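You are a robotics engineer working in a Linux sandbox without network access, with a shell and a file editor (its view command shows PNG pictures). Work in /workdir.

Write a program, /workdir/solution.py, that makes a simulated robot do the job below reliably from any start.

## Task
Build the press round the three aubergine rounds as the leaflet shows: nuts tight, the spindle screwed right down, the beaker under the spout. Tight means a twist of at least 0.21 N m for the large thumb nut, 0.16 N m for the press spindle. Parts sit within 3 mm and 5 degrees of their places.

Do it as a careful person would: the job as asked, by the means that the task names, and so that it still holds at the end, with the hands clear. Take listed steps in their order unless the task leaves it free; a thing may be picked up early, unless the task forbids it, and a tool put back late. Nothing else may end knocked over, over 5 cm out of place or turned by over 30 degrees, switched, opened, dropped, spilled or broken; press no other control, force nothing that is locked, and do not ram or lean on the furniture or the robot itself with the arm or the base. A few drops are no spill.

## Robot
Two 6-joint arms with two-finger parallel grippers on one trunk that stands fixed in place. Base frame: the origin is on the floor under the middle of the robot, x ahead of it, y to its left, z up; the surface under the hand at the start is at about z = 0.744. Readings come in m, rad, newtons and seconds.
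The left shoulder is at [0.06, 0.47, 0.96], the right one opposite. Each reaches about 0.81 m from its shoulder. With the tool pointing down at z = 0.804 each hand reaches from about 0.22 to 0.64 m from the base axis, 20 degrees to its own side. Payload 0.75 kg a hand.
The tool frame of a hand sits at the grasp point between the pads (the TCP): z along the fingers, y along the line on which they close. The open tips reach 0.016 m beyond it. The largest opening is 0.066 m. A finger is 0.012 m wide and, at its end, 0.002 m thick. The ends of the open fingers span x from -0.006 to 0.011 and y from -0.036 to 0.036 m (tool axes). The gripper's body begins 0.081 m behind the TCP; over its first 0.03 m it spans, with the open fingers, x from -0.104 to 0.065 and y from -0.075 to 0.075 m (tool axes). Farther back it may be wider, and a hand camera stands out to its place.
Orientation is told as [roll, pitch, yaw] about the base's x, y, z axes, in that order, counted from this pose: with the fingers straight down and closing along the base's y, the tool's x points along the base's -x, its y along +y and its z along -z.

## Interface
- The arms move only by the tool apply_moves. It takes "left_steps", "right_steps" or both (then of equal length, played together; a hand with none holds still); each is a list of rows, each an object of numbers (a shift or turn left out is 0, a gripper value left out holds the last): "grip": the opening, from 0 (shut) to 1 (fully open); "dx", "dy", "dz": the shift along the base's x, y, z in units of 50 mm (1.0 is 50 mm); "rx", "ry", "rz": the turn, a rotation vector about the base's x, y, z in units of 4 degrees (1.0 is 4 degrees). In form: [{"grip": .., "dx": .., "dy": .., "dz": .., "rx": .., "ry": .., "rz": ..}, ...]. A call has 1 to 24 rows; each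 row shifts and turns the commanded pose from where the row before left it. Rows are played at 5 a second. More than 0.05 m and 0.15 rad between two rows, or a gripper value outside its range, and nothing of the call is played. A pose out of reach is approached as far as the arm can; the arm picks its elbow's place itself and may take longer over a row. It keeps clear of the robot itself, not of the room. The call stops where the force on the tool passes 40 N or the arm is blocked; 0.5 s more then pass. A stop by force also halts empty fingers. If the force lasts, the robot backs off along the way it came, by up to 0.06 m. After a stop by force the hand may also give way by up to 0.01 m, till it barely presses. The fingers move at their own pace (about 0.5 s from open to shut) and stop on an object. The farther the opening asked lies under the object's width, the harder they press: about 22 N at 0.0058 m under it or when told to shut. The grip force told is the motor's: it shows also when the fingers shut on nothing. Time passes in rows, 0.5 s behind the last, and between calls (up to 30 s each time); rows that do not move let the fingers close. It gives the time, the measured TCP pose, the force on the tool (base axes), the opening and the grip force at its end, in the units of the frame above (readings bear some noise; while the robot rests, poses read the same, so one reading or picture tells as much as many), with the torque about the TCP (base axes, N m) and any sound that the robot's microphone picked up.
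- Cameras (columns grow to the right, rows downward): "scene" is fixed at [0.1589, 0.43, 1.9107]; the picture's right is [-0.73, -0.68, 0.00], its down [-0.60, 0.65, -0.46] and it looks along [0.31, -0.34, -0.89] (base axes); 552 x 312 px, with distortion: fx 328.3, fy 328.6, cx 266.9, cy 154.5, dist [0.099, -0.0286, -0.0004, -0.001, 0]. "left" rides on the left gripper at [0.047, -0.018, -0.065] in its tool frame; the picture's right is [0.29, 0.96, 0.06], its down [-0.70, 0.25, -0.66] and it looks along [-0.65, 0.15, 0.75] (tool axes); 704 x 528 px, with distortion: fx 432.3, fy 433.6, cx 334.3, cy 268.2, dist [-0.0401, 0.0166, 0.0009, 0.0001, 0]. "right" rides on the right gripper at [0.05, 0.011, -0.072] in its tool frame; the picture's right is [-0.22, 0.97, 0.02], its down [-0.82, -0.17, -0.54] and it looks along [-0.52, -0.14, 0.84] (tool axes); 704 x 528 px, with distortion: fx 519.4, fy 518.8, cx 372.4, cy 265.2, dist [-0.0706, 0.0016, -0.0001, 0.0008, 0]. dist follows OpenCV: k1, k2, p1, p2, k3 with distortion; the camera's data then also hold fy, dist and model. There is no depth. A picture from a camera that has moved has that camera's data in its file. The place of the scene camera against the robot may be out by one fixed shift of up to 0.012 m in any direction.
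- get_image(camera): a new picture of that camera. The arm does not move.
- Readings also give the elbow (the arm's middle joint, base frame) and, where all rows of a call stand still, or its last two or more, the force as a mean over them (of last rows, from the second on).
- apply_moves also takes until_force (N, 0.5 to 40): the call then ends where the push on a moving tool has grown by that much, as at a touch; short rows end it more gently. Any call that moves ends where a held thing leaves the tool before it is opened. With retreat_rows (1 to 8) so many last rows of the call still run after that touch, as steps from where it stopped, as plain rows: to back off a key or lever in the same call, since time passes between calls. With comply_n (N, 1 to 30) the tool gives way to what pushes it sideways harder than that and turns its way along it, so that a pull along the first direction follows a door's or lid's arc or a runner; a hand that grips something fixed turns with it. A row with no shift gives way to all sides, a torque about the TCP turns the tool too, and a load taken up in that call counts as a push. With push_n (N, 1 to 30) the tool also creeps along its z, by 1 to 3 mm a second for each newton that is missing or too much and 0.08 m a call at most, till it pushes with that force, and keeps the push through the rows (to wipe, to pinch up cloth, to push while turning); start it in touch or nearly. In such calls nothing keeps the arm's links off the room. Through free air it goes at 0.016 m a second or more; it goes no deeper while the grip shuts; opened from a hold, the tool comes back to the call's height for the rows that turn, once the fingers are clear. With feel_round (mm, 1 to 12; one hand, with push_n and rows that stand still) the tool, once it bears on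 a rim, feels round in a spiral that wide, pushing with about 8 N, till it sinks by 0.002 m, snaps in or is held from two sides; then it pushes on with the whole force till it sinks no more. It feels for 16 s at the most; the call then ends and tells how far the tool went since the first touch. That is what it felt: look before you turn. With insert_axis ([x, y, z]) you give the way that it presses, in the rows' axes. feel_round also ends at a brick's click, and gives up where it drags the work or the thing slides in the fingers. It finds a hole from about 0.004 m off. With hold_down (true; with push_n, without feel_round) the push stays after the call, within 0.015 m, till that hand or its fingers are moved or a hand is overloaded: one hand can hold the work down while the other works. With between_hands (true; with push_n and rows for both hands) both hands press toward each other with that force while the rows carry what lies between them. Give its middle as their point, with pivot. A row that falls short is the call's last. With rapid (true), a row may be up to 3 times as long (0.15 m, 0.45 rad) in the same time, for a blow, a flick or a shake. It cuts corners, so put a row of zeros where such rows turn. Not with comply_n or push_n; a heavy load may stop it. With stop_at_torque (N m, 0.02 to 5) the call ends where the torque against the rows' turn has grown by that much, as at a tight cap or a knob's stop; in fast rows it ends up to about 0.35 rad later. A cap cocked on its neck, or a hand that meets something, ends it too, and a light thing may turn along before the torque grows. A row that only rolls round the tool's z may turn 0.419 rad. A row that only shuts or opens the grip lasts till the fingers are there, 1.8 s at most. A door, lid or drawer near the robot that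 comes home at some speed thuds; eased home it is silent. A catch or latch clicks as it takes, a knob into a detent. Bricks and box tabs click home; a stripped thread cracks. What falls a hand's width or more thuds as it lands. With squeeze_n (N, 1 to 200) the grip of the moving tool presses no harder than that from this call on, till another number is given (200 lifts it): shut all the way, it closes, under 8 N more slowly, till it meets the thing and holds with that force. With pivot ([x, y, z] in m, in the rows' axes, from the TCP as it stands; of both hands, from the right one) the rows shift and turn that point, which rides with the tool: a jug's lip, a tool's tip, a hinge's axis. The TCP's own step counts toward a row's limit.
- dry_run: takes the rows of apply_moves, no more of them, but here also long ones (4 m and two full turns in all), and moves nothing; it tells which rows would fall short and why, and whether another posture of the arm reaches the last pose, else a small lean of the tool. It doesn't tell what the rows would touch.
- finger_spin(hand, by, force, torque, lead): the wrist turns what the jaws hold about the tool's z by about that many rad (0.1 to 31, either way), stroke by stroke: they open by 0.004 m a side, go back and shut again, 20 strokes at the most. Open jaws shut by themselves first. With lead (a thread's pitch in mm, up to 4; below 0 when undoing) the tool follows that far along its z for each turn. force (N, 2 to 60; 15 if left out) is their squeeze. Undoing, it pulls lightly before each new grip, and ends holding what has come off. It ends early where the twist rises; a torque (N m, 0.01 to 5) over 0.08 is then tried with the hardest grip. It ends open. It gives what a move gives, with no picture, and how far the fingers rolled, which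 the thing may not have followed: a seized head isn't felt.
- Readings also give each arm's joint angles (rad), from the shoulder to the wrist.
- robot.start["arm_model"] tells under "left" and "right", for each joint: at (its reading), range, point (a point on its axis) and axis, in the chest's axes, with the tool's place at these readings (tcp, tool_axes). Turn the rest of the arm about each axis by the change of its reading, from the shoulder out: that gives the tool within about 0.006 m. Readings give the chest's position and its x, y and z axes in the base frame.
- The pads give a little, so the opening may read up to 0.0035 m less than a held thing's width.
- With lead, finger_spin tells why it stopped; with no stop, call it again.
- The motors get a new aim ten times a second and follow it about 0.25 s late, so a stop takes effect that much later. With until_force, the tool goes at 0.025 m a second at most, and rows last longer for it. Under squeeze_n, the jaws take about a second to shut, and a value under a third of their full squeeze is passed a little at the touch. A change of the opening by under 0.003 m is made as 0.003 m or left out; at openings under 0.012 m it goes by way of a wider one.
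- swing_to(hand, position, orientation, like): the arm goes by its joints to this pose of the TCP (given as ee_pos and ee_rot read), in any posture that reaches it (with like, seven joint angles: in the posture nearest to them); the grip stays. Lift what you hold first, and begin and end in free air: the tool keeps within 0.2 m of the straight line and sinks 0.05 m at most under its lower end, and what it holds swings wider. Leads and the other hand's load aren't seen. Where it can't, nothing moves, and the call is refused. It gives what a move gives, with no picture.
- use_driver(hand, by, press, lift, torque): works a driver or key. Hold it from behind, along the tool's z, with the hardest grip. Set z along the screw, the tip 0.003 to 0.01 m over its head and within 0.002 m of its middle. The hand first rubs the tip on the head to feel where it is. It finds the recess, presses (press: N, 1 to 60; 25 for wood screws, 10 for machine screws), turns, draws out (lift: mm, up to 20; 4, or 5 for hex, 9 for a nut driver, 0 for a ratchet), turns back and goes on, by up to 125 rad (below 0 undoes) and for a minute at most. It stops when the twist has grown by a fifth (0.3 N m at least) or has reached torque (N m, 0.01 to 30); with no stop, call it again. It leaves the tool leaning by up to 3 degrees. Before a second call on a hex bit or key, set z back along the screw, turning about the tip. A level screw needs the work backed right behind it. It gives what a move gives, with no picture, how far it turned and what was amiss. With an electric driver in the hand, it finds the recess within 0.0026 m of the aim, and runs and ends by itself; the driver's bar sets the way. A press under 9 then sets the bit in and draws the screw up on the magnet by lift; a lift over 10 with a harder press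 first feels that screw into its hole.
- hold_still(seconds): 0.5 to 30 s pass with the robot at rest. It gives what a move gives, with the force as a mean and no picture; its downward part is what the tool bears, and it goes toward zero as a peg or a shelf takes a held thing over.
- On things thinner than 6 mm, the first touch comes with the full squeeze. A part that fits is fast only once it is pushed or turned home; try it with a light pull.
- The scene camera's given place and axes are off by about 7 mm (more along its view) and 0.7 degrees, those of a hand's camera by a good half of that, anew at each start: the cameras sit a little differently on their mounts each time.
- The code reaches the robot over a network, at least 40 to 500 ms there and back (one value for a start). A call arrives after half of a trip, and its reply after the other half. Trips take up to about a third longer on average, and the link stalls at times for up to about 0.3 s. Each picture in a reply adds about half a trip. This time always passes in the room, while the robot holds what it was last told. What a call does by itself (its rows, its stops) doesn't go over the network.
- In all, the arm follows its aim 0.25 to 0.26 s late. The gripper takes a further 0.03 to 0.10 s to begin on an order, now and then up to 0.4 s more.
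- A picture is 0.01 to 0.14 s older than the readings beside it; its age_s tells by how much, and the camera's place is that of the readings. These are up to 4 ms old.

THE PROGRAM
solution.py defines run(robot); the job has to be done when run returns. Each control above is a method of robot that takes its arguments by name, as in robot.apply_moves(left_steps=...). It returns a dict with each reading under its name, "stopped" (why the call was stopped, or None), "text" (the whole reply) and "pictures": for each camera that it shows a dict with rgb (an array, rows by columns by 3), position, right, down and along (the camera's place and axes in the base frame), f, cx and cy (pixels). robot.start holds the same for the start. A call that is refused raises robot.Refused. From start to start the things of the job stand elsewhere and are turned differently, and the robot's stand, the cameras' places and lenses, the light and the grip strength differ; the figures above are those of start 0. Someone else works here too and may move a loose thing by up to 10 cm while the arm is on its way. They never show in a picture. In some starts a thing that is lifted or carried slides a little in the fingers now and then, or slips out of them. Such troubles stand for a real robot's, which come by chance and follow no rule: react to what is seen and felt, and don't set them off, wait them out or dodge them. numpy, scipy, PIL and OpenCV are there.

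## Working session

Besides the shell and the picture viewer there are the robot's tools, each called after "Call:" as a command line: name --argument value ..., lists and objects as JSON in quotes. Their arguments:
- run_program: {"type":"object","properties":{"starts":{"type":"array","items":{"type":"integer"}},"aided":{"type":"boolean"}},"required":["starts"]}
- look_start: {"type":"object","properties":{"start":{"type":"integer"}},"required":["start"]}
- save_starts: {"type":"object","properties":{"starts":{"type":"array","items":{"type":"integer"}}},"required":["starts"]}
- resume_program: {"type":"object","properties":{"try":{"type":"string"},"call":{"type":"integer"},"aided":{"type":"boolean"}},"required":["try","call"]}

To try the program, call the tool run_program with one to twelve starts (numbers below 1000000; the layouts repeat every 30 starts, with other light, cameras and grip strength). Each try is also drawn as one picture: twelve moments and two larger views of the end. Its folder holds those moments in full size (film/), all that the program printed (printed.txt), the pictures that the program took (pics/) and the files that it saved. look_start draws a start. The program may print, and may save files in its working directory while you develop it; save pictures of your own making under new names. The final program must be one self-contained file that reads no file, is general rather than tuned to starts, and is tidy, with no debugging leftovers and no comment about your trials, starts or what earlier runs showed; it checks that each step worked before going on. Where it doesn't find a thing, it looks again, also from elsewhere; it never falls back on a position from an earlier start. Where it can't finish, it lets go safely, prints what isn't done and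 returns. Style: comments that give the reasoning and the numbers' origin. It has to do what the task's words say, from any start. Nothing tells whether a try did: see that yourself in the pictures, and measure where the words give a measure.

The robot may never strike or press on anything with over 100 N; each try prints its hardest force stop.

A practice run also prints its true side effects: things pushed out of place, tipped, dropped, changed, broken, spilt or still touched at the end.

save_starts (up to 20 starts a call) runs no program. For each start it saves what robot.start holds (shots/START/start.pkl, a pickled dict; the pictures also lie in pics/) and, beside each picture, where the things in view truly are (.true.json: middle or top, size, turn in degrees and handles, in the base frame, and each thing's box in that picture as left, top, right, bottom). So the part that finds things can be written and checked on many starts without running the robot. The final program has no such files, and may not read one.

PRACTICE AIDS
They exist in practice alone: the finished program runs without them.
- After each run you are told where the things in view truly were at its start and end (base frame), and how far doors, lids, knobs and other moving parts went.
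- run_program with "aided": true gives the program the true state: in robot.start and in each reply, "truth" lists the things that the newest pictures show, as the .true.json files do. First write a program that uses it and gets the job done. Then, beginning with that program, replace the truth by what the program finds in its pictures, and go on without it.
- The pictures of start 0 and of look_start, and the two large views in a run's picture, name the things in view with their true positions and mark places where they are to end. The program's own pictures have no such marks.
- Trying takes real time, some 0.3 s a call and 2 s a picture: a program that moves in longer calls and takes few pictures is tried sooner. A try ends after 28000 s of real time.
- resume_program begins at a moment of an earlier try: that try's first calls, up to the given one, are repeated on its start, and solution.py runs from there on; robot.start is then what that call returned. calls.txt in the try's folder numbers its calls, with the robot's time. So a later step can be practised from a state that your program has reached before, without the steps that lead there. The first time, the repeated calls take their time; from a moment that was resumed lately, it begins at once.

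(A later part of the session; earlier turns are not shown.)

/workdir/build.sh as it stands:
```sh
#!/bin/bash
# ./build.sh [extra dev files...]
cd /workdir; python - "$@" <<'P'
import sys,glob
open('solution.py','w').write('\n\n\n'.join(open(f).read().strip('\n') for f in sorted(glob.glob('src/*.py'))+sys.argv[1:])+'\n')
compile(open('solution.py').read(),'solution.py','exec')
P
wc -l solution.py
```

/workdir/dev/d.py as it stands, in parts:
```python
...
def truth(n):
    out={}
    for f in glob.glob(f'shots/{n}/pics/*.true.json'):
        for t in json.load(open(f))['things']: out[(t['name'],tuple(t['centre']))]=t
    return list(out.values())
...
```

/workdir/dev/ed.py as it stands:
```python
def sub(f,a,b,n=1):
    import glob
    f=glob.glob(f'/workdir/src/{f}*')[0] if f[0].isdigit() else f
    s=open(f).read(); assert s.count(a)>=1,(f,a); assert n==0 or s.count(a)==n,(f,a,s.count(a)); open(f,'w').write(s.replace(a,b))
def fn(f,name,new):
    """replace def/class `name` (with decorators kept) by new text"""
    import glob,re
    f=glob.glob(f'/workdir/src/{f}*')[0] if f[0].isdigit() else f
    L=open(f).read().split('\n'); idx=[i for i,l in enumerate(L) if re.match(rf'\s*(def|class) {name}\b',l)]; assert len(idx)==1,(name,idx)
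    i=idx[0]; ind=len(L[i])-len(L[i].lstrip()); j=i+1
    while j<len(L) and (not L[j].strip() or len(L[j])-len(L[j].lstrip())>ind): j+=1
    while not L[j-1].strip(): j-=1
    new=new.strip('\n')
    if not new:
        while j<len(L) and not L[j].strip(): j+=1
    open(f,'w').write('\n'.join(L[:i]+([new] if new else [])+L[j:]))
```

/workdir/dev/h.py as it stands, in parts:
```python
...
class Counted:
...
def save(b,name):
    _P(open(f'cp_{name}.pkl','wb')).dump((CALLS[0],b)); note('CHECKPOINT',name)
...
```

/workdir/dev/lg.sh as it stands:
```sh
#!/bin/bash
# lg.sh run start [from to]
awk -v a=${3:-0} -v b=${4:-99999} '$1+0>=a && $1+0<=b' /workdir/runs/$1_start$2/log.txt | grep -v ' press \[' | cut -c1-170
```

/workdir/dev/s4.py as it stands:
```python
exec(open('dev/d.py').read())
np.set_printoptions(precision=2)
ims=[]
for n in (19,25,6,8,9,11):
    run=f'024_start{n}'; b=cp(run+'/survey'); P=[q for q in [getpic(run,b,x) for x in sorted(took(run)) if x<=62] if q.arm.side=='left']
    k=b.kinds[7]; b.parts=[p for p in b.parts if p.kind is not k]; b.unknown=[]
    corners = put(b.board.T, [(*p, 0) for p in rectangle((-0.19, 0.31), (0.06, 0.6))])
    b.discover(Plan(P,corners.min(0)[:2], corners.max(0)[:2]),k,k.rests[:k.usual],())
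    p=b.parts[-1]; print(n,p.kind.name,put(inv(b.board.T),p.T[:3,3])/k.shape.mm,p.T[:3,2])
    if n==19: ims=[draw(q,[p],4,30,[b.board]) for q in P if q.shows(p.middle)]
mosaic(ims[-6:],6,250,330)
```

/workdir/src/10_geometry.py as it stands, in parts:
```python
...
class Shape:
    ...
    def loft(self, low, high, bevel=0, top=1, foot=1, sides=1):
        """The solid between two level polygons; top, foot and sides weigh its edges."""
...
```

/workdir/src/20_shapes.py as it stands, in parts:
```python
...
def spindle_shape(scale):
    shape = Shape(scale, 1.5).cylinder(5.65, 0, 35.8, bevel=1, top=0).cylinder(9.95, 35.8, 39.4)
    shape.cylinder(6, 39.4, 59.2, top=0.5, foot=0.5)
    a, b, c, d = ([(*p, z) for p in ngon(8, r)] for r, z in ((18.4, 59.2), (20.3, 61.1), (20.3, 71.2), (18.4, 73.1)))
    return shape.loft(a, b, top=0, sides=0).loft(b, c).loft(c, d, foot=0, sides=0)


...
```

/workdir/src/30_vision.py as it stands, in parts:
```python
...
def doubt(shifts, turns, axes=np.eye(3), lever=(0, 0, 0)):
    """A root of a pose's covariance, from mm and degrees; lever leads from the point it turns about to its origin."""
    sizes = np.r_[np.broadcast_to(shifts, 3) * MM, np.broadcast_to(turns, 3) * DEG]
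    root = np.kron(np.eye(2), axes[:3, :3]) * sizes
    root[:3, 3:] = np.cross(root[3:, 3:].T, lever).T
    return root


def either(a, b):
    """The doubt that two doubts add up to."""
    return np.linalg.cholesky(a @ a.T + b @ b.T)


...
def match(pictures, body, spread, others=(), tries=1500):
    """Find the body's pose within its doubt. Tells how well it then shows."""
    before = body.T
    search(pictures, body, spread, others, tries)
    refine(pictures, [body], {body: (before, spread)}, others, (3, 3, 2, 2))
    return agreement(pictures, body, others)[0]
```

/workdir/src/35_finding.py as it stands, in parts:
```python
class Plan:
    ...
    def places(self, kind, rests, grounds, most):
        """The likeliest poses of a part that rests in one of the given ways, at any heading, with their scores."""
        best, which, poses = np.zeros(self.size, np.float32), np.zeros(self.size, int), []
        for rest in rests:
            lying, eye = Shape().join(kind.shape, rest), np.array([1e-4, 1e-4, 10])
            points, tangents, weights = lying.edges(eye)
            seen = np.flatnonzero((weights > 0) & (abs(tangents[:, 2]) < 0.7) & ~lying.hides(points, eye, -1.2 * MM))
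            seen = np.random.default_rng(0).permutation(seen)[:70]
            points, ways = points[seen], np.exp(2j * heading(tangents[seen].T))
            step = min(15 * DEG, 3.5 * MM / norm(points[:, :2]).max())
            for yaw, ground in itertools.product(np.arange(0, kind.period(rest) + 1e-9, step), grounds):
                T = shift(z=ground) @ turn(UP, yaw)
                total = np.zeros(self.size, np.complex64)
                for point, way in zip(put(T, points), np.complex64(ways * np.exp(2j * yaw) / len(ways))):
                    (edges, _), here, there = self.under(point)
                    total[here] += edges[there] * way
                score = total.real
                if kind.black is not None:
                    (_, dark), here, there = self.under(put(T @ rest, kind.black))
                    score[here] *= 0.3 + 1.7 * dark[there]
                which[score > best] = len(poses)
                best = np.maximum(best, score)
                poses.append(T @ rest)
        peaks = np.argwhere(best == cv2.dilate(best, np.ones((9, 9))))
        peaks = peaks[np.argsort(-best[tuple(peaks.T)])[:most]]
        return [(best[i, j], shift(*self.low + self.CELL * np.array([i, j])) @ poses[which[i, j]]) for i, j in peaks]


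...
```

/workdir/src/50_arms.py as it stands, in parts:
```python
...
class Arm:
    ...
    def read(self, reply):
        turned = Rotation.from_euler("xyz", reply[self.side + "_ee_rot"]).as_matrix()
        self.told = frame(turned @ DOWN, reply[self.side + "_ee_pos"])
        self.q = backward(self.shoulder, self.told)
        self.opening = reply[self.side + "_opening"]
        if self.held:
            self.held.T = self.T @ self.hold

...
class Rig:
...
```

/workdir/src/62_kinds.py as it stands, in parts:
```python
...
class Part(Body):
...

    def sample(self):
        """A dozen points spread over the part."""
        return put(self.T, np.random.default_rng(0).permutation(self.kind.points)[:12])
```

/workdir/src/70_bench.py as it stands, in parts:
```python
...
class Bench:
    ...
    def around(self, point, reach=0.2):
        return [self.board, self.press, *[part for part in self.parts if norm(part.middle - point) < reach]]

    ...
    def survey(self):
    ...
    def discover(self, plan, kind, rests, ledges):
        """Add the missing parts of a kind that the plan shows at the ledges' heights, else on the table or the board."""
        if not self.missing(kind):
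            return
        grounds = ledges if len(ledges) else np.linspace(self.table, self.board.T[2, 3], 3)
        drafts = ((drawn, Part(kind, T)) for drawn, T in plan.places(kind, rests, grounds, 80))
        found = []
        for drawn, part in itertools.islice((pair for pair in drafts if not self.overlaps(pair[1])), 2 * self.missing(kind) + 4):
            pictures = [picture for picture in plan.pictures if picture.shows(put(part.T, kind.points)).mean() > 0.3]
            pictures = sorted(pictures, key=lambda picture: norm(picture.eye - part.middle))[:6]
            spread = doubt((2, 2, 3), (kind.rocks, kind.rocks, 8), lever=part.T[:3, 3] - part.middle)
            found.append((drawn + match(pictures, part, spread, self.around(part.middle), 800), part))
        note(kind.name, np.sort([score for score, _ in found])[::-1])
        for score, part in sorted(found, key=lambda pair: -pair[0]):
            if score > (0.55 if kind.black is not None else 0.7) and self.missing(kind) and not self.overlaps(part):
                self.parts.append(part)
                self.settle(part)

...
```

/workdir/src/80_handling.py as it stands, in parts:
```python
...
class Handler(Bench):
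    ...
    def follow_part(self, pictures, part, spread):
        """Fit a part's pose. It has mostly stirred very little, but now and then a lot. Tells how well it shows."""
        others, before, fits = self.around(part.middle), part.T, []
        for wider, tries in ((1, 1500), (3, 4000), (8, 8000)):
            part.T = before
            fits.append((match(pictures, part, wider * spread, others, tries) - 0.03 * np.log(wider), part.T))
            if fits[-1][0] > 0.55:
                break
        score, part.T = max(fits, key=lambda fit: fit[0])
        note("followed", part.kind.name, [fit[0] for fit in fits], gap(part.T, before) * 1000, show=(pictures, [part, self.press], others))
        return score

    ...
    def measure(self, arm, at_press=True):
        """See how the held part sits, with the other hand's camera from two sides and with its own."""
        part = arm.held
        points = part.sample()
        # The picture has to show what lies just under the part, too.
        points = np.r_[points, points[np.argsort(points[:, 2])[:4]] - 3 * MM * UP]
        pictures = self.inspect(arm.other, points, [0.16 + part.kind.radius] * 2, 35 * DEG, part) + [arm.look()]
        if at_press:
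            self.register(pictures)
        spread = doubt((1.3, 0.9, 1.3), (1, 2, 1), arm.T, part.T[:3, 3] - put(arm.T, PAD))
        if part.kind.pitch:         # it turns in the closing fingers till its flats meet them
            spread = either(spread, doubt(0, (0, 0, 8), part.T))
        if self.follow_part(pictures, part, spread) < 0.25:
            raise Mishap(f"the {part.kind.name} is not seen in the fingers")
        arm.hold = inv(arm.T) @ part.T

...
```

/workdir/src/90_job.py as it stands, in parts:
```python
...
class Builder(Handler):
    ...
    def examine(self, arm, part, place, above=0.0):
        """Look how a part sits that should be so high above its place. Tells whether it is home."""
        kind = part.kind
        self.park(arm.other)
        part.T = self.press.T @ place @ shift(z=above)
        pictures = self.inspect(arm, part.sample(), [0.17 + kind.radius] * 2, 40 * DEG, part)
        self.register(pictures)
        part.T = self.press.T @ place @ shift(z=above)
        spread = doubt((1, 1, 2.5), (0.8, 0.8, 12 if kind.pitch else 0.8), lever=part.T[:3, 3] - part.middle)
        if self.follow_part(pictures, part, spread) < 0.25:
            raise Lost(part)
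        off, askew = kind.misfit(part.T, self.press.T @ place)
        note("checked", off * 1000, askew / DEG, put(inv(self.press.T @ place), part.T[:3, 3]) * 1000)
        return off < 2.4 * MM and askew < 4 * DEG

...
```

View /workdir/tmp/a.png

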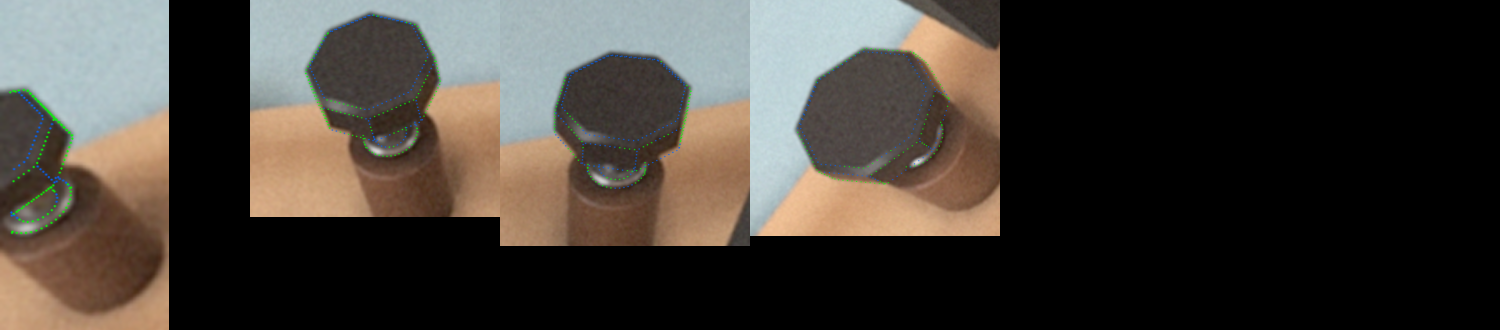

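```bash
cd /workdir && cat > tmp/e.py <<'E'
exec(open('dev/ed.py').read())
sub('20','''    return shape.loft(a, b, top=0, sides=0).loft(b, c).loft(c, d, foot=0, sides=0)''','''    return shape.loft(a, b, 0.9, top=0, sides=0).loft(b, c, 0.9).loft(c, d, 0.9, foot=0, sides=0)''')
sub('35','(weights > 0) & (abs','(weights > 0.25) & (abs')
sub('62','''    def sample(self):''','''    def unsure(self, spread):
        """The doubt, widened by a turn of its flats if it has any."""
        return either(spread, doubt(0, (0, 0, 90 / self.kind.spins), self.T)) if self.kind.pitch else spread

    def sample(self):''')
sub('70','match(pictures, part, spread, self.around(part.middle), 800)','match(pictures, part, part.unsure(spread), self.around(part.middle), 800)')
sub('80','match(pictures, part, wider * spread, others, tries)','match(pictures, part, part.unsure(wider * spread), others, tries)')
sub('80','''        if part.kind.pitch:         # it turns in the closing fingers till its flats meet them
            spread = either(spread, doubt(0, (0, 0, 8), part.T))
''','')
sub('90','(0.8, 0.8, 12 if kind.pitch else 0.8)','0.8')
E
python tmp/e.py; python dev/s4.py; cat > dev/r0.py <<'E'
def run(robot):
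    b=Builder(Rig(Counted(robot)))
    b.survey(); save(b,'survey')
E
./build.sh dev/h.py dev/r0.py
```

```text
spindle [1.05 0.44 0.41 0.39 0.37 0.37]
19 spindle [141.35 347.05   2.67] [-0.01 -0.    1.  ]
spindle [0.69 0.44 0.41 0.36 0.36 0.35]
25 spindle [148.14 429.1    4.14] [0.98 0.05 0.18]
spindle [0.51 0.45 0.44 0.42 0.41 0.39]
6 beaker [  21.03 -157.59   -0.2 ] [-0.01 -0.    1.  ]
spindle [0.92 0.45 0.44 0.43 0.34 0.34]
8 spindle [218.59 384.3   -7.51] [-0.53 -0.71  0.45]
spindle [0.76 0.47 0.46 0.46 0.41 0.37]
9 spindle [278.94 370.03  -7.24] [-0.89 -0.36  0.28]
spindle [1.   0.5  0.47 0.43 0.39 0.36]
11 spindle [176.46 336.41   5.23] [-0.29  0.93  0.24]
2123 solution.py
```

Call:
run_program --starts '[30,31,32,33,34,35,37,40]' --aided true

```text
start 30: the program ran to its end; ended at 106 s after 62 calls; force stops 0; side effects: none; picture: runs/025_start30/film.png
truly, at the start (base frame, m): aubergine round middle [0.483, -0.12, 0.764], turned -15.0 degrees; aubergine round middle [0.494, -0.216, 0.764], turned -85.0 degrees; aubergine round middle [0.502, -0.3, 0.764], turned -85.0 degrees; post sleeve middle [0.552, -0.322, 0.779], turned 158.0 degrees; post sleeve middle [0.656, -0.395, 0.768], turned 140.0 degrees; press hoop middle [0.688, -0.216, 0.762], turned -90.0 degrees; press stave middle [0.455, 0.201, 0.803], turned 95.0 degrees; press stave middle [0.45, 0.257, 0.803], turned 95.0 degrees; press stave middle [0.42, 0.312, 0.803], turned 110.0 degrees; press stave middle [0.439, 0.37, 0.803], turned -85.0 degrees; press stave middle [0.496, 0.212, 0.803], turned 90.0 degrees; press stave middle [0.54, 0.253, 0.803], turned 114.0 degrees; press stave middle [0.508, 0.319, 0.803], turned 92.0 degrees; press stave middle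 [0.525, 0.376, 0.803], turned 103.0 degrees; pressing plate middle [0.571, -0.184, 0.774], turned 66.0 degrees; press crossbar middle [0.614, 0.329, 0.763], turned -85.0 degrees
truly, at the end (base frame, m): aubergine round middle [0.483, -0.12, 0.764], turned -15.0 degrees; aubergine round middle [0.494, -0.216, 0.764], turned -85.0 degrees; aubergine round middle [0.502, -0.3, 0.764], turned -85.0 degrees; post sleeve middle [0.552, -0.322, 0.779], turned 158.0 degrees; post sleeve middle [0.656, -0.395, 0.768], turned 140.0 degrees; press hoop middle [0.688, -0.216, 0.762], turned -90.0 degrees; press stave middle [0.455, 0.201, 0.803], turned 95.0 degrees; press stave middle [0.45, 0.257, 0.803], turned 95.0 degrees; press stave middle [0.42, 0.312, 0.803], turned 110.0 degrees; press stave middle [0.439, 0.37, 0.803], turned -85.0 degrees; press stave middle [0.496, 0.212, 0.803], turned 90.0 degrees; press stave middle [0.54, 0.253, 0.803], turned 114.0 degrees; press stave middle [0.508, 0.319, 0.803], turned 92.0 degrees; press stave middle [0.525, 0.376, 0.803], turned 103.0 degrees; pressing plate middle [0.571, -0.184, 0.774], turned 66.0 degrees; press crossbar middle [0.614, 0.329, 0.763], turned -85.0 degrees

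start 31: the program ran to its end; ended at 105 s after 61 calls; force stops 0; side effects: none; picture: runs/025_start31/film.png
truly, at the start (base frame, m): aubergine round middle [0.458, -0.177, 0.755], turned 91.0 degrees; aubergine round middle [0.465, -0.266, 0.755], turned -87.0 degrees; aubergine round middle [0.47, -0.352, 0.755], turned -87.0 degrees; post sleeve middle [0.559, -0.358, 0.77], turned -174.0 degrees; post sleeve middle [0.625, -0.397, 0.77], turned -147.0 degrees; press hoop middle [0.744, -0.291, 0.753], turned 177.0 degrees; press stave middle [0.415, 0.164, 0.794], turned 105.0 degrees; press stave middle [0.413, 0.216, 0.794], turned 105.0 degrees; press stave middle [0.414, 0.28, 0.794], turned -86.0 degrees; press stave middle [0.433, 0.334, 0.794], turned -87.0 degrees; press stave middle [0.507, 0.164, 0.794], turned 93.0 degrees; press stave middle [0.504, 0.222, 0.794], turned 93.0 degrees; press stave middle [0.525, 0.264, 0.794], turned -81.0 degrees; press stave middle [0.498, 0.337, 0.794], turned 93.0 degrees; pressing plate middle [0.548, -0.237, 0.766], turned -42.0 degrees; press crossbar middle [0.573, 0.265, 0.754], turned 114.0 degrees
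truly, at the end (base frame, m): aubergine round middle [0.458, -0.177, 0.755], turned 91.0 degrees; aubergine round middle [0.465, -0.266, 0.755], turned -87.0 degrees; aubergine round middle [0.47, -0.352, 0.755], turned -87.0 degrees; post sleeve middle [0.559, -0.358, 0.77], turned -174.0 degrees; post sleeve middle [0.625, -0.397, 0.77], turned -147.0 degrees; press hoop middle [0.744, -0.291, 0.753], turned 177.0 degrees; press stave middle [0.415, 0.164, 0.794], turned 105.0 degrees; press stave middle [0.413, 0.216, 0.794], turned 105.0 degrees; press stave middle [0.414, 0.28, 0.794], turned -86.0 degrees; press stave middle [0.433, 0.334, 0.794], turned -87.0 degrees; press stave middle [0.507, 0.164, 0.794], turned 93.0 degrees; press stave middle [0.504, 0.222, 0.794], turned 93.0 degrees; press stave middle [0.525, 0.264, 0.794], turned -81.0 degrees; press stave middle [0.498, 0.337, 0.794], turned 93.0 degrees; pressing plate middle [0.548, -0.237, 0.766], turned -42.0 degrees; press crossbar middle [0.573, 0.265, 0.754], turned 114.0 degrees

start 32: the program ran to its end; ended at 114 s after 62 calls; force stops 0; side effects: none; picture: runs/025_start32/film.png
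truly, at the start (base frame, m): aubergine round middle [0.47, -0.13, 0.751], turned -98.0 degrees; aubergine round middle [0.494, -0.204, 0.751], turned -85.0 degrees; aubergine round middle [0.501, -0.293, 0.751], turned -85.0 degrees; post sleeve middle [0.661, -0.341, 0.767], turned -102.0 degrees; post sleeve middle [0.56, -0.355, 0.767], turned -15.0 degrees; press hoop middle [0.701, -0.196, 0.749], turned 88.0 degrees; press stave middle [0.457, 0.239, 0.792], turned -86.0 degrees; press stave middle [0.452, 0.299, 0.792], turned 95.0 degrees; press stave middle [0.473, 0.348, 0.792], turned 82.0 degrees; press stave middle [0.443, 0.419, 0.792], turned -85.0 degrees; press stave middle [0.525, 0.245, 0.792], turned 95.0 degrees; press stave middle [0.493, 0.311, 0.792], turned -100.0 degrees; press stave middle [0.515, 0.364, 0.792], turned 95.0 degrees; press stave middle [0.511, 0.424, 0.792], turned 95.0 degrees; pressing plate middle [0.584, -0.204, 0.762], turned -66.0 degrees; press crossbar middle [0.586, 0.335, 0.75], turned 108.0 degrees
truly, at the end (base frame, m): aubergine round middle [0.47, -0.13, 0.751], turned -98.0 degrees; aubergine round middle [0.494, -0.204, 0.751], turned -85.0 degrees; aubergine round middle [0.501, -0.293, 0.751], turned -85.0 degrees; post sleeve middle [0.661, -0.341, 0.767], turned -102.0 degrees; post sleeve middle [0.56, -0.355, 0.767], turned -15.0 degrees; press hoop middle [0.701, -0.196, 0.749], turned 88.0 degrees; press stave middle [0.457, 0.239, 0.792], turned -86.0 degrees; press stave middle [0.452, 0.299, 0.792], turned 95.0 degrees; press stave middle [0.473, 0.348, 0.792], turned 82.0 degrees; press stave middle [0.443, 0.419, 0.792], turned -85.0 degrees; press stave middle [0.525, 0.245, 0.792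], turned 95.0 degrees; press stave middle [0.493, 0.311, 0.792], turned -100.0 degrees; press stave middle [0.515, 0.364, 0.792], turned 95.0 degrees; press stave middle [0.511, 0.424, 0.792], turned 95.0 degrees; pressing plate middle [0.584, -0.204, 0.762], turned -66.0 degrees; press crossbar middle [0.586, 0.335, 0.75], turned 108.0 degrees

start 33: the program ran to its end; ended at 128 s after 63 calls; force stops 0; side effects: none; picture: runs/025_start33/film.png
truly, at the start (base frame, m): aubergine round middle [0.445, -0.079, 0.75], turned -20.0 degrees; aubergine round middle [0.475, -0.165, 0.75], turned -86.0 degrees; aubergine round middle [0.481, -0.249, 0.75], turned -86.0 degrees; post sleeve middle [0.522, -0.29, 0.765], turned 12.0 degrees; post sleeve middle [0.574, -0.366, 0.742], turned -1.0 degrees; press hoop middle [0.698, -0.244, 0.748], turned 83.0 degrees; press stave middle [0.445, 0.252, 0.788], turned 94.0 degrees; press stave middle [0.441, 0.308, 0.788], turned 94.0 degrees; press stave middle [0.417, 0.342, 0.788], turned 99.0 degrees; press stave middle [0.433, 0.42, 0.788], turned -86.0 degrees; press stave middle [0.484, 0.257, 0.788], turned 88.0 degrees; press stave middle [0.504, 0.313, 0.788], turned 96.0 degrees; press stave middle [0.5, 0.369, 0.788], turned 94.0 degrees; press stave middle [0.497, 0.425, 0.788], turned 94.0 degrees; pressing plate middle [0.58, -0.158, 0.76], turned 32.0 degrees; press crossbar middle [0.587, 0.352, 0.749], turned 68.0 degrees
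truly, at the end (base frame, m): aubergine round middle [0.445, -0.079, 0.75], turned -20.0 degrees; aubergine round middle [0.475, -0.165, 0.75], turned -86.0 degrees; aubergine round middle [0.481, -0.249, 0.75], turned -86.0 degrees; post sleeve middle [0.522, -0.29, 0.765], turned 12.0 degrees; post sleeve middle [0.574, -0.366, 0.742], turned -1.0 degrees; press hoop middle [0.698, -0.244, 0.748], turned 83.0 degrees; press stave middle [0.445, 0.252, 0.788], turned 94.0 degrees; press stave middle [0.441, 0.308, 0.788], turned 94.0 degrees; press stave middle [0.417, 0.342, 0.788], turned 99.0 degrees; press stave middle [0.433, 0.42, 0.788], turned -86.0 degrees; press stave middle [0.484, 0.257, 0.788], turned 88.0 degrees; press stave middle [0.504, 0.313, 0.788], turned 96.0 degrees; press stave middle [0.5, 0.369, 0.788], turned 94.0 degrees; press stave middle [0.497, 0.425, 0.788], turned 94.0 degrees; pressing plate middle [0.58, -0.158, 0.76], turned 32.0 degrees; press crossbar middle [0.587, 0.352, 0.749], turned 68.0 degrees

start 34: the program ran to its end; ended at 117 s after 64 calls; force stops 0; side effects: none; picture: runs/025_start34/film.png
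truly, at the start (base frame, m): aubergine round middle [0.41, -0.257, 0.765], turned -87.0 degrees; aubergine round middle [0.408, -0.325, 0.765], turned -96.0 degrees; aubergine round middle [0.4, -0.408, 0.765], turned -96.0 degrees; post sleeve middle [0.52, -0.422, 0.78], turned -107.0 degrees; post sleeve middle [0.496, -0.525, 0.768], turned 22.0 degrees; press hoop middle [0.599, -0.36, 0.763], turned 94.0 degrees; press stave middle [0.449, 0.088, 0.803], turned 84.0 degrees; press stave middle [0.455, 0.144, 0.803], turned 84.0 degrees; press stave middle [0.46, 0.2, 0.803], turned 84.0 degrees; press stave middle [0.466, 0.255, 0.803], turned -96.0 degrees; press stave middle [0.512, 0.082, 0.803], turned 84.0 degrees; press stave middle [0.518, 0.138, 0.803], turned 84.0 degrees; press stave middle [0.523, 0.193, 0.803], turned 84.0 degrees; press stave middle [0.529, 0.249, 0.803], turned 84.0 degrees; pressing plate middle [0.497, -0.345, 0.775], turned 131.0 degrees; press crossbar middle [0.598, 0.194, 0.764], turned 75.0 degrees
truly, at the end (base frame, m): aubergine round middle [0.41, -0.257, 0.765], turned -87.0 degrees; aubergine round middle [0.408, -0.325, 0.765], turned -96.0 degrees; aubergine round middle [0.4, -0.408, 0.765], turned -96.0 degrees; post sleeve middle [0.52, -0.422, 0.78], turned -107.0 degrees; post sleeve middle [0.496, -0.525, 0.768], turned 22.0 degrees; press hoop middle [0.599, -0.36, 0.763], turned 94.0 degrees; press stave middle [0.449, 0.088, 0.803], turned 84.0 degrees; press stave middle [0.455, 0.144, 0.803], turned 84.0 degrees; press stave middle [0.46, 0.2, 0.803], turned 84.0 degrees; press stave middle [0.466, 0.255, 0.803], turned -96.0 degrees; press stave middle [0.512, 0.082, 0.803], turned 84.0 degrees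; press stave middle [0.518, 0.138, 0.803], turned 84.0 degrees; press stave middle [0.523, 0.193, 0.803], turned 84.0 degrees; press stave middle [0.529, 0.249, 0.803], turned 84.0 degrees; pressing plate middle [0.497, -0.345, 0.775], turned 131.0 degrees; press crossbar middle [0.598, 0.194, 0.764], turned 75.0 degrees

start 35: the program ran to its end; ended at 125 s after 63 calls; force stops 0; side effects: none; picture: runs/025_start35/film.png
truly, at the start (base frame, m): aubergine round middle [0.429, -0.105, 0.756], turned -107.0 degrees; aubergine round middle [0.467, -0.186, 0.756], turned -83.0 degrees; aubergine round middle [0.477, -0.273, 0.756], turned -83.0 degrees; post sleeve middle [0.559, -0.234, 0.772], turned 165.0 degrees; post sleeve middle [0.586, -0.364, 0.76], turned 59.0 degrees; press hoop middle [0.718, -0.228, 0.754], turned -142.0 degrees; press stave middle [0.415, 0.243, 0.796], turned 100.0 degrees; press stave middle [0.384, 0.305, 0.796], turned 110.0 degrees; press stave middle [0.401, 0.359, 0.796], turned 97.0 degrees; press stave middle [0.394, 0.417, 0.796], turned -83.0 degrees; press stave middle [0.48, 0.251, 0.796], turned 97.0 degrees; press stave middle [0.473, 0.309, 0.796], turned 97.0 degrees; press stave middle [0.467, 0.367, 0.796], turned 97.0 degrees; press stave middle [0.46, 0.425, 0.796], turned 97.0 degrees; pressing plate middle [0.553, -0.171, 0.767], turned 17.0 degrees; press crossbar middle [0.564, 0.354, 0.755], turned 82.0 degrees
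truly, at the end (base frame, m): aubergine round middle [0.429, -0.105, 0.756], turned -107.0 degrees; aubergine round middle [0.467, -0.186, 0.756], turned -83.0 degrees; aubergine round middle [0.477, -0.273, 0.756], turned -83.0 degrees; post sleeve middle [0.559, -0.234, 0.772], turned 165.0 degrees; post sleeve middle [0.586, -0.364, 0.76], turned 59.0 degrees; press hoop middle [0.718, -0.228, 0.754], turned -142.0 degrees; press stave middle [0.415, 0.243, 0.796], turned 100.0 degrees; press stave middle [0.384, 0.305, 0.796], turned 110.0 degrees; press stave middle [0.401, 0.359, 0.796], turned 97.0 degrees; press stave middle [0.394, 0.417, 0.796], turned -83.0 degrees; press stave middle [0.48, 0.251, 0.796], turned 97.0 degrees; press stave middle [0.473, 0.309, 0.796], turned 97.0 degrees; press stave middle [0.467, 0.367, 0.796], turned 97.0 degrees; press stave middle [0.46, 0.425, 0.796], turned 97.0 degrees; pressing plate middle [0.553, -0.171, 0.767], turned 17.0 degrees; press crossbar middle [0.564, 0.354, 0.755], turned 82.0 degrees

start 37: the program ran to its end; ended at 117 s after 60 calls; force stops 0; side effects: none; picture: runs/025_start37/film.png
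truly, at the start (base frame, m): aubergine round middle [0.418, -0.181, 0.754], turned -114.0 degrees; aubergine round middle [0.434, -0.278, 0.754], turned -92.0 degrees; aubergine round middle [0.432, -0.362, 0.754], turned -92.0 degrees; post sleeve middle [0.63, -0.489, 0.746], turned -169.0 degrees; post sleeve middle [0.485, -0.476, 0.758], turned -58.0 degrees; press hoop middle [0.632, -0.286, 0.752], turned 74.0 degrees; press stave middle [0.445, 0.136, 0.793], turned -92.0 degrees; press stave middle [0.446, 0.192, 0.793], turned 88.0 degrees; press stave middle [0.424, 0.245, 0.793], turned 90.0 degrees; press stave middle [0.45, 0.304, 0.793], turned -92.0 degrees; press stave middle [0.508, 0.135, 0.793], turned -91.0 degrees; press stave middle [0.51, 0.19, 0.793], turned 88.0 degrees; press stave middle [0.511, 0.246, 0.793], turned 88.0 degrees; press stave middle [0.513, 0.302, 0.793], turned 88.0 degrees; pressing plate middle [0.515, -0.297, 0.765], turned -6.0 degrees; press crossbar middle [0.581, 0.216, 0.753], turned 111.0 degrees
truly, at the end (base frame, m): aubergine round middle [0.418, -0.181, 0.754], turned -114.0 degrees; aubergine round middle [0.434, -0.278, 0.754], turned -92.0 degrees; aubergine round middle [0.432, -0.362, 0.754], turned -92.0 degrees; post sleeve middle [0.63, -0.489, 0.746], turned -169.0 degrees; post sleeve middle [0.485, -0.476, 0.758], turned -58.0 degrees; press hoop middle [0.632, -0.286, 0.752], turned 74.0 degrees; press stave middle [0.445, 0.136, 0.793], turned -92.0 degrees; press stave middle [0.446, 0.192, 0.793], turned 88.0 degrees; press stave middle [0.424, 0.245, 0.793], turned 90.0 degrees; press stave middle [0.45, 0.304, 0.793], turned -92.0 degrees; press stave middle [0.508, 0.135, 0.793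], turned -91.0 degrees; press stave middle [0.51, 0.19, 0.793], turned 88.0 degrees; press stave middle [0.511, 0.246, 0.793], turned 88.0 degrees; press stave middle [0.513, 0.302, 0.793], turned 88.0 degrees; pressing plate middle [0.515, -0.297, 0.765], turned -6.0 degrees; press crossbar middle [0.581, 0.216, 0.753], turned 111.0 degrees

start 40: the program ran to its end; ended at 110 s after 61 calls; force stops 0; side effects: none; picture: runs/025_start40/film.png
truly, at the start (base frame, m): aubergine round middle [0.483, -0.172, 0.767], turned -38.0 degrees; aubergine round middle [0.477, -0.246, 0.767], turned -91.0 degrees; aubergine round middle [0.475, -0.334, 0.767], turned -91.0 degrees; post sleeve middle [0.528, -0.359, 0.782], turned -147.0 degrees; post sleeve middle [0.577, -0.417, 0.782], turned -11.0 degrees; press hoop middle [0.709, -0.254, 0.765], turned -53.0 degrees; press stave middle [0.484, 0.188, 0.807], turned 89.0 degrees; press stave middle [0.485, 0.246, 0.807], turned 86.0 degrees; press stave middle [0.487, 0.305, 0.807], turned 89.0 degrees; press stave middle [0.488, 0.363, 0.807], turned -91.0 degrees; press stave middle [0.55, 0.186, 0.807], turned 89.0 degrees; press stave middle [0.528, 0.227, 0.807], turned -104.0 degrees; press stave middle [0.553, 0.303, 0.807], turned 87.0 degrees; press stave middle [0.554, 0.362, 0.807], turned 89.0 degrees; pressing plate middle [0.576, -0.259, 0.777], turned 44.0 degrees; press crossbar middle [0.641, 0.285, 0.766], turned -95.0 degrees
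truly, at the end (base frame, m): aubergine round middle [0.483, -0.172, 0.767], turned -38.0 degrees; aubergine round middle [0.477, -0.246, 0.767], turned -91.0 degrees; aubergine round middle [0.475, -0.334, 0.767], turned -91.0 degrees; post sleeve middle [0.528, -0.359, 0.782], turned -147.0 degrees; post sleeve middle [0.577, -0.417, 0.782], turned -11.0 degrees; press hoop middle [0.709, -0.254, 0.765], turned -53.0 degrees; press stave middle [0.484, 0.188, 0.807], turned 89.0 degrees; press stave middle [0.485, 0.246, 0.807], turned 86.0 degrees; press stave middle [0.487, 0.305, 0.807], turned 89.0 degrees; press stave middle [0.488, 0.363, 0.807], turned -91.0 degrees; press stave middle [0.55, 0.186, 0.807], turned 89.0 degrees; press stave middle [0.528, 0.227, 0.807], turned -104.0 degrees; press stave middle [0.553, 0.303, 0.807], turned 87.0 degrees; press stave middle [0.554, 0.362, 0.807], turned 89.0 degrees; pressing plate middle [0.576, -0.259, 0.777], turned 44.0 degrees; press crossbar middle [0.641, 0.285, 0.766], turned -95.0 degrees
```

```bash
cd /workdir && python - <<'E'
exec(open('dev/d.py').read())
for n in (0,4):
    print([(t['name'][-6:],t['centre']) for t in truth(n) if 'sleeve' in t['name'] or 'hoop' in t['name']])
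E
for s in 30 31 32 33 34 35 37 40; do echo $s $(dev/lg.sh 025 $s | grep -E "spindle|nut|sleeve|crossbar|stave|beaker" | sed -E 's/^[0-9]+ [0-9]+s //; s/ +/ /g' | awk '{n=($1=="stave")?11:(($1=="thumb")?5:(($1=="sleeve")?4:3)); s=$1; for(i=($1=="stave")?8:2;i<=n;i++) s=s" "$i; print s";"}'); done
```

```text
[('sleeve', [0.552, -0.322, 0.779]), ('sleeve', [0.656, -0.395, 0.768]), ('s hoop', [0.688, -0.216, 0.762])]
[('sleeve', [0.52, -0.422, 0.78]), ('sleeve', [0.496, -0.525, 0.768]), ('s hoop', [0.599, -0.36, 0.763])]
30 stave 0.96 0.95 0.54 0.52; crossbar [1.4 0.76; thumb nut [1.05 0.97 0.34; spindle [0.84 0.51; sleeve [1.29 1.11 0.54; beaker [1.28 0.28;
31 stave 0.82 0.81 0.66 0.64; crossbar [1.41 0.84; thumb nut [1.16 1.06 0.35; spindle [0.93 0.55; sleeve [1.16 1.07 0.56; beaker [1.28 0.28;
32 stave 0.82 0.77 0.64 0.61; crossbar [1.45 0.81; thumb nut [1.27 0.9 0.35; spindle [1.04 0.44; sleeve [1.31 1.25 0.64; beaker [1.36 0.33;
33 stave 0.76 0.75 0.63 0.55; crossbar [1.34 0.82; thumb nut [1.14 1.07 0.31; spindle [0.83 0.49; sleeve [1.19 1.03 0.58; beaker [1.31 0.34;
34 stave 0.93 0.92 0.61 0.61; crossbar [1.38 0.93; thumb nut [1.12 1.09 0.21; spindle [1.35 0.41; sleeve [1.28 1.26 0.77; beaker [1.35 0.32;
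35 stave 0.91 0.81 0.69 0.59; crossbar [1.26 0.94; thumb nut [1.02 0.82 0.43; spindle [0.71 0.55; sleeve [1.27 1.18 0.52; beaker [1.22 0.3;
37 stave 0.85 0.57 0.56 0.55; crossbar [1.31 0.83; thumb nut [0.94 0.78 0.44; spindle [0.99 0.43; sleeve [1.24 1.02 0.65; beaker [1.33 0.39;
40 stave 0.85 0.61 0.52 0.48; crossbar [1.36 0.86; thumb nut [1.07 1.01 0.3; spindle [0.8 0.53; sleeve [1.28 1.01 0.5; beaker [1.31 0.34;
```

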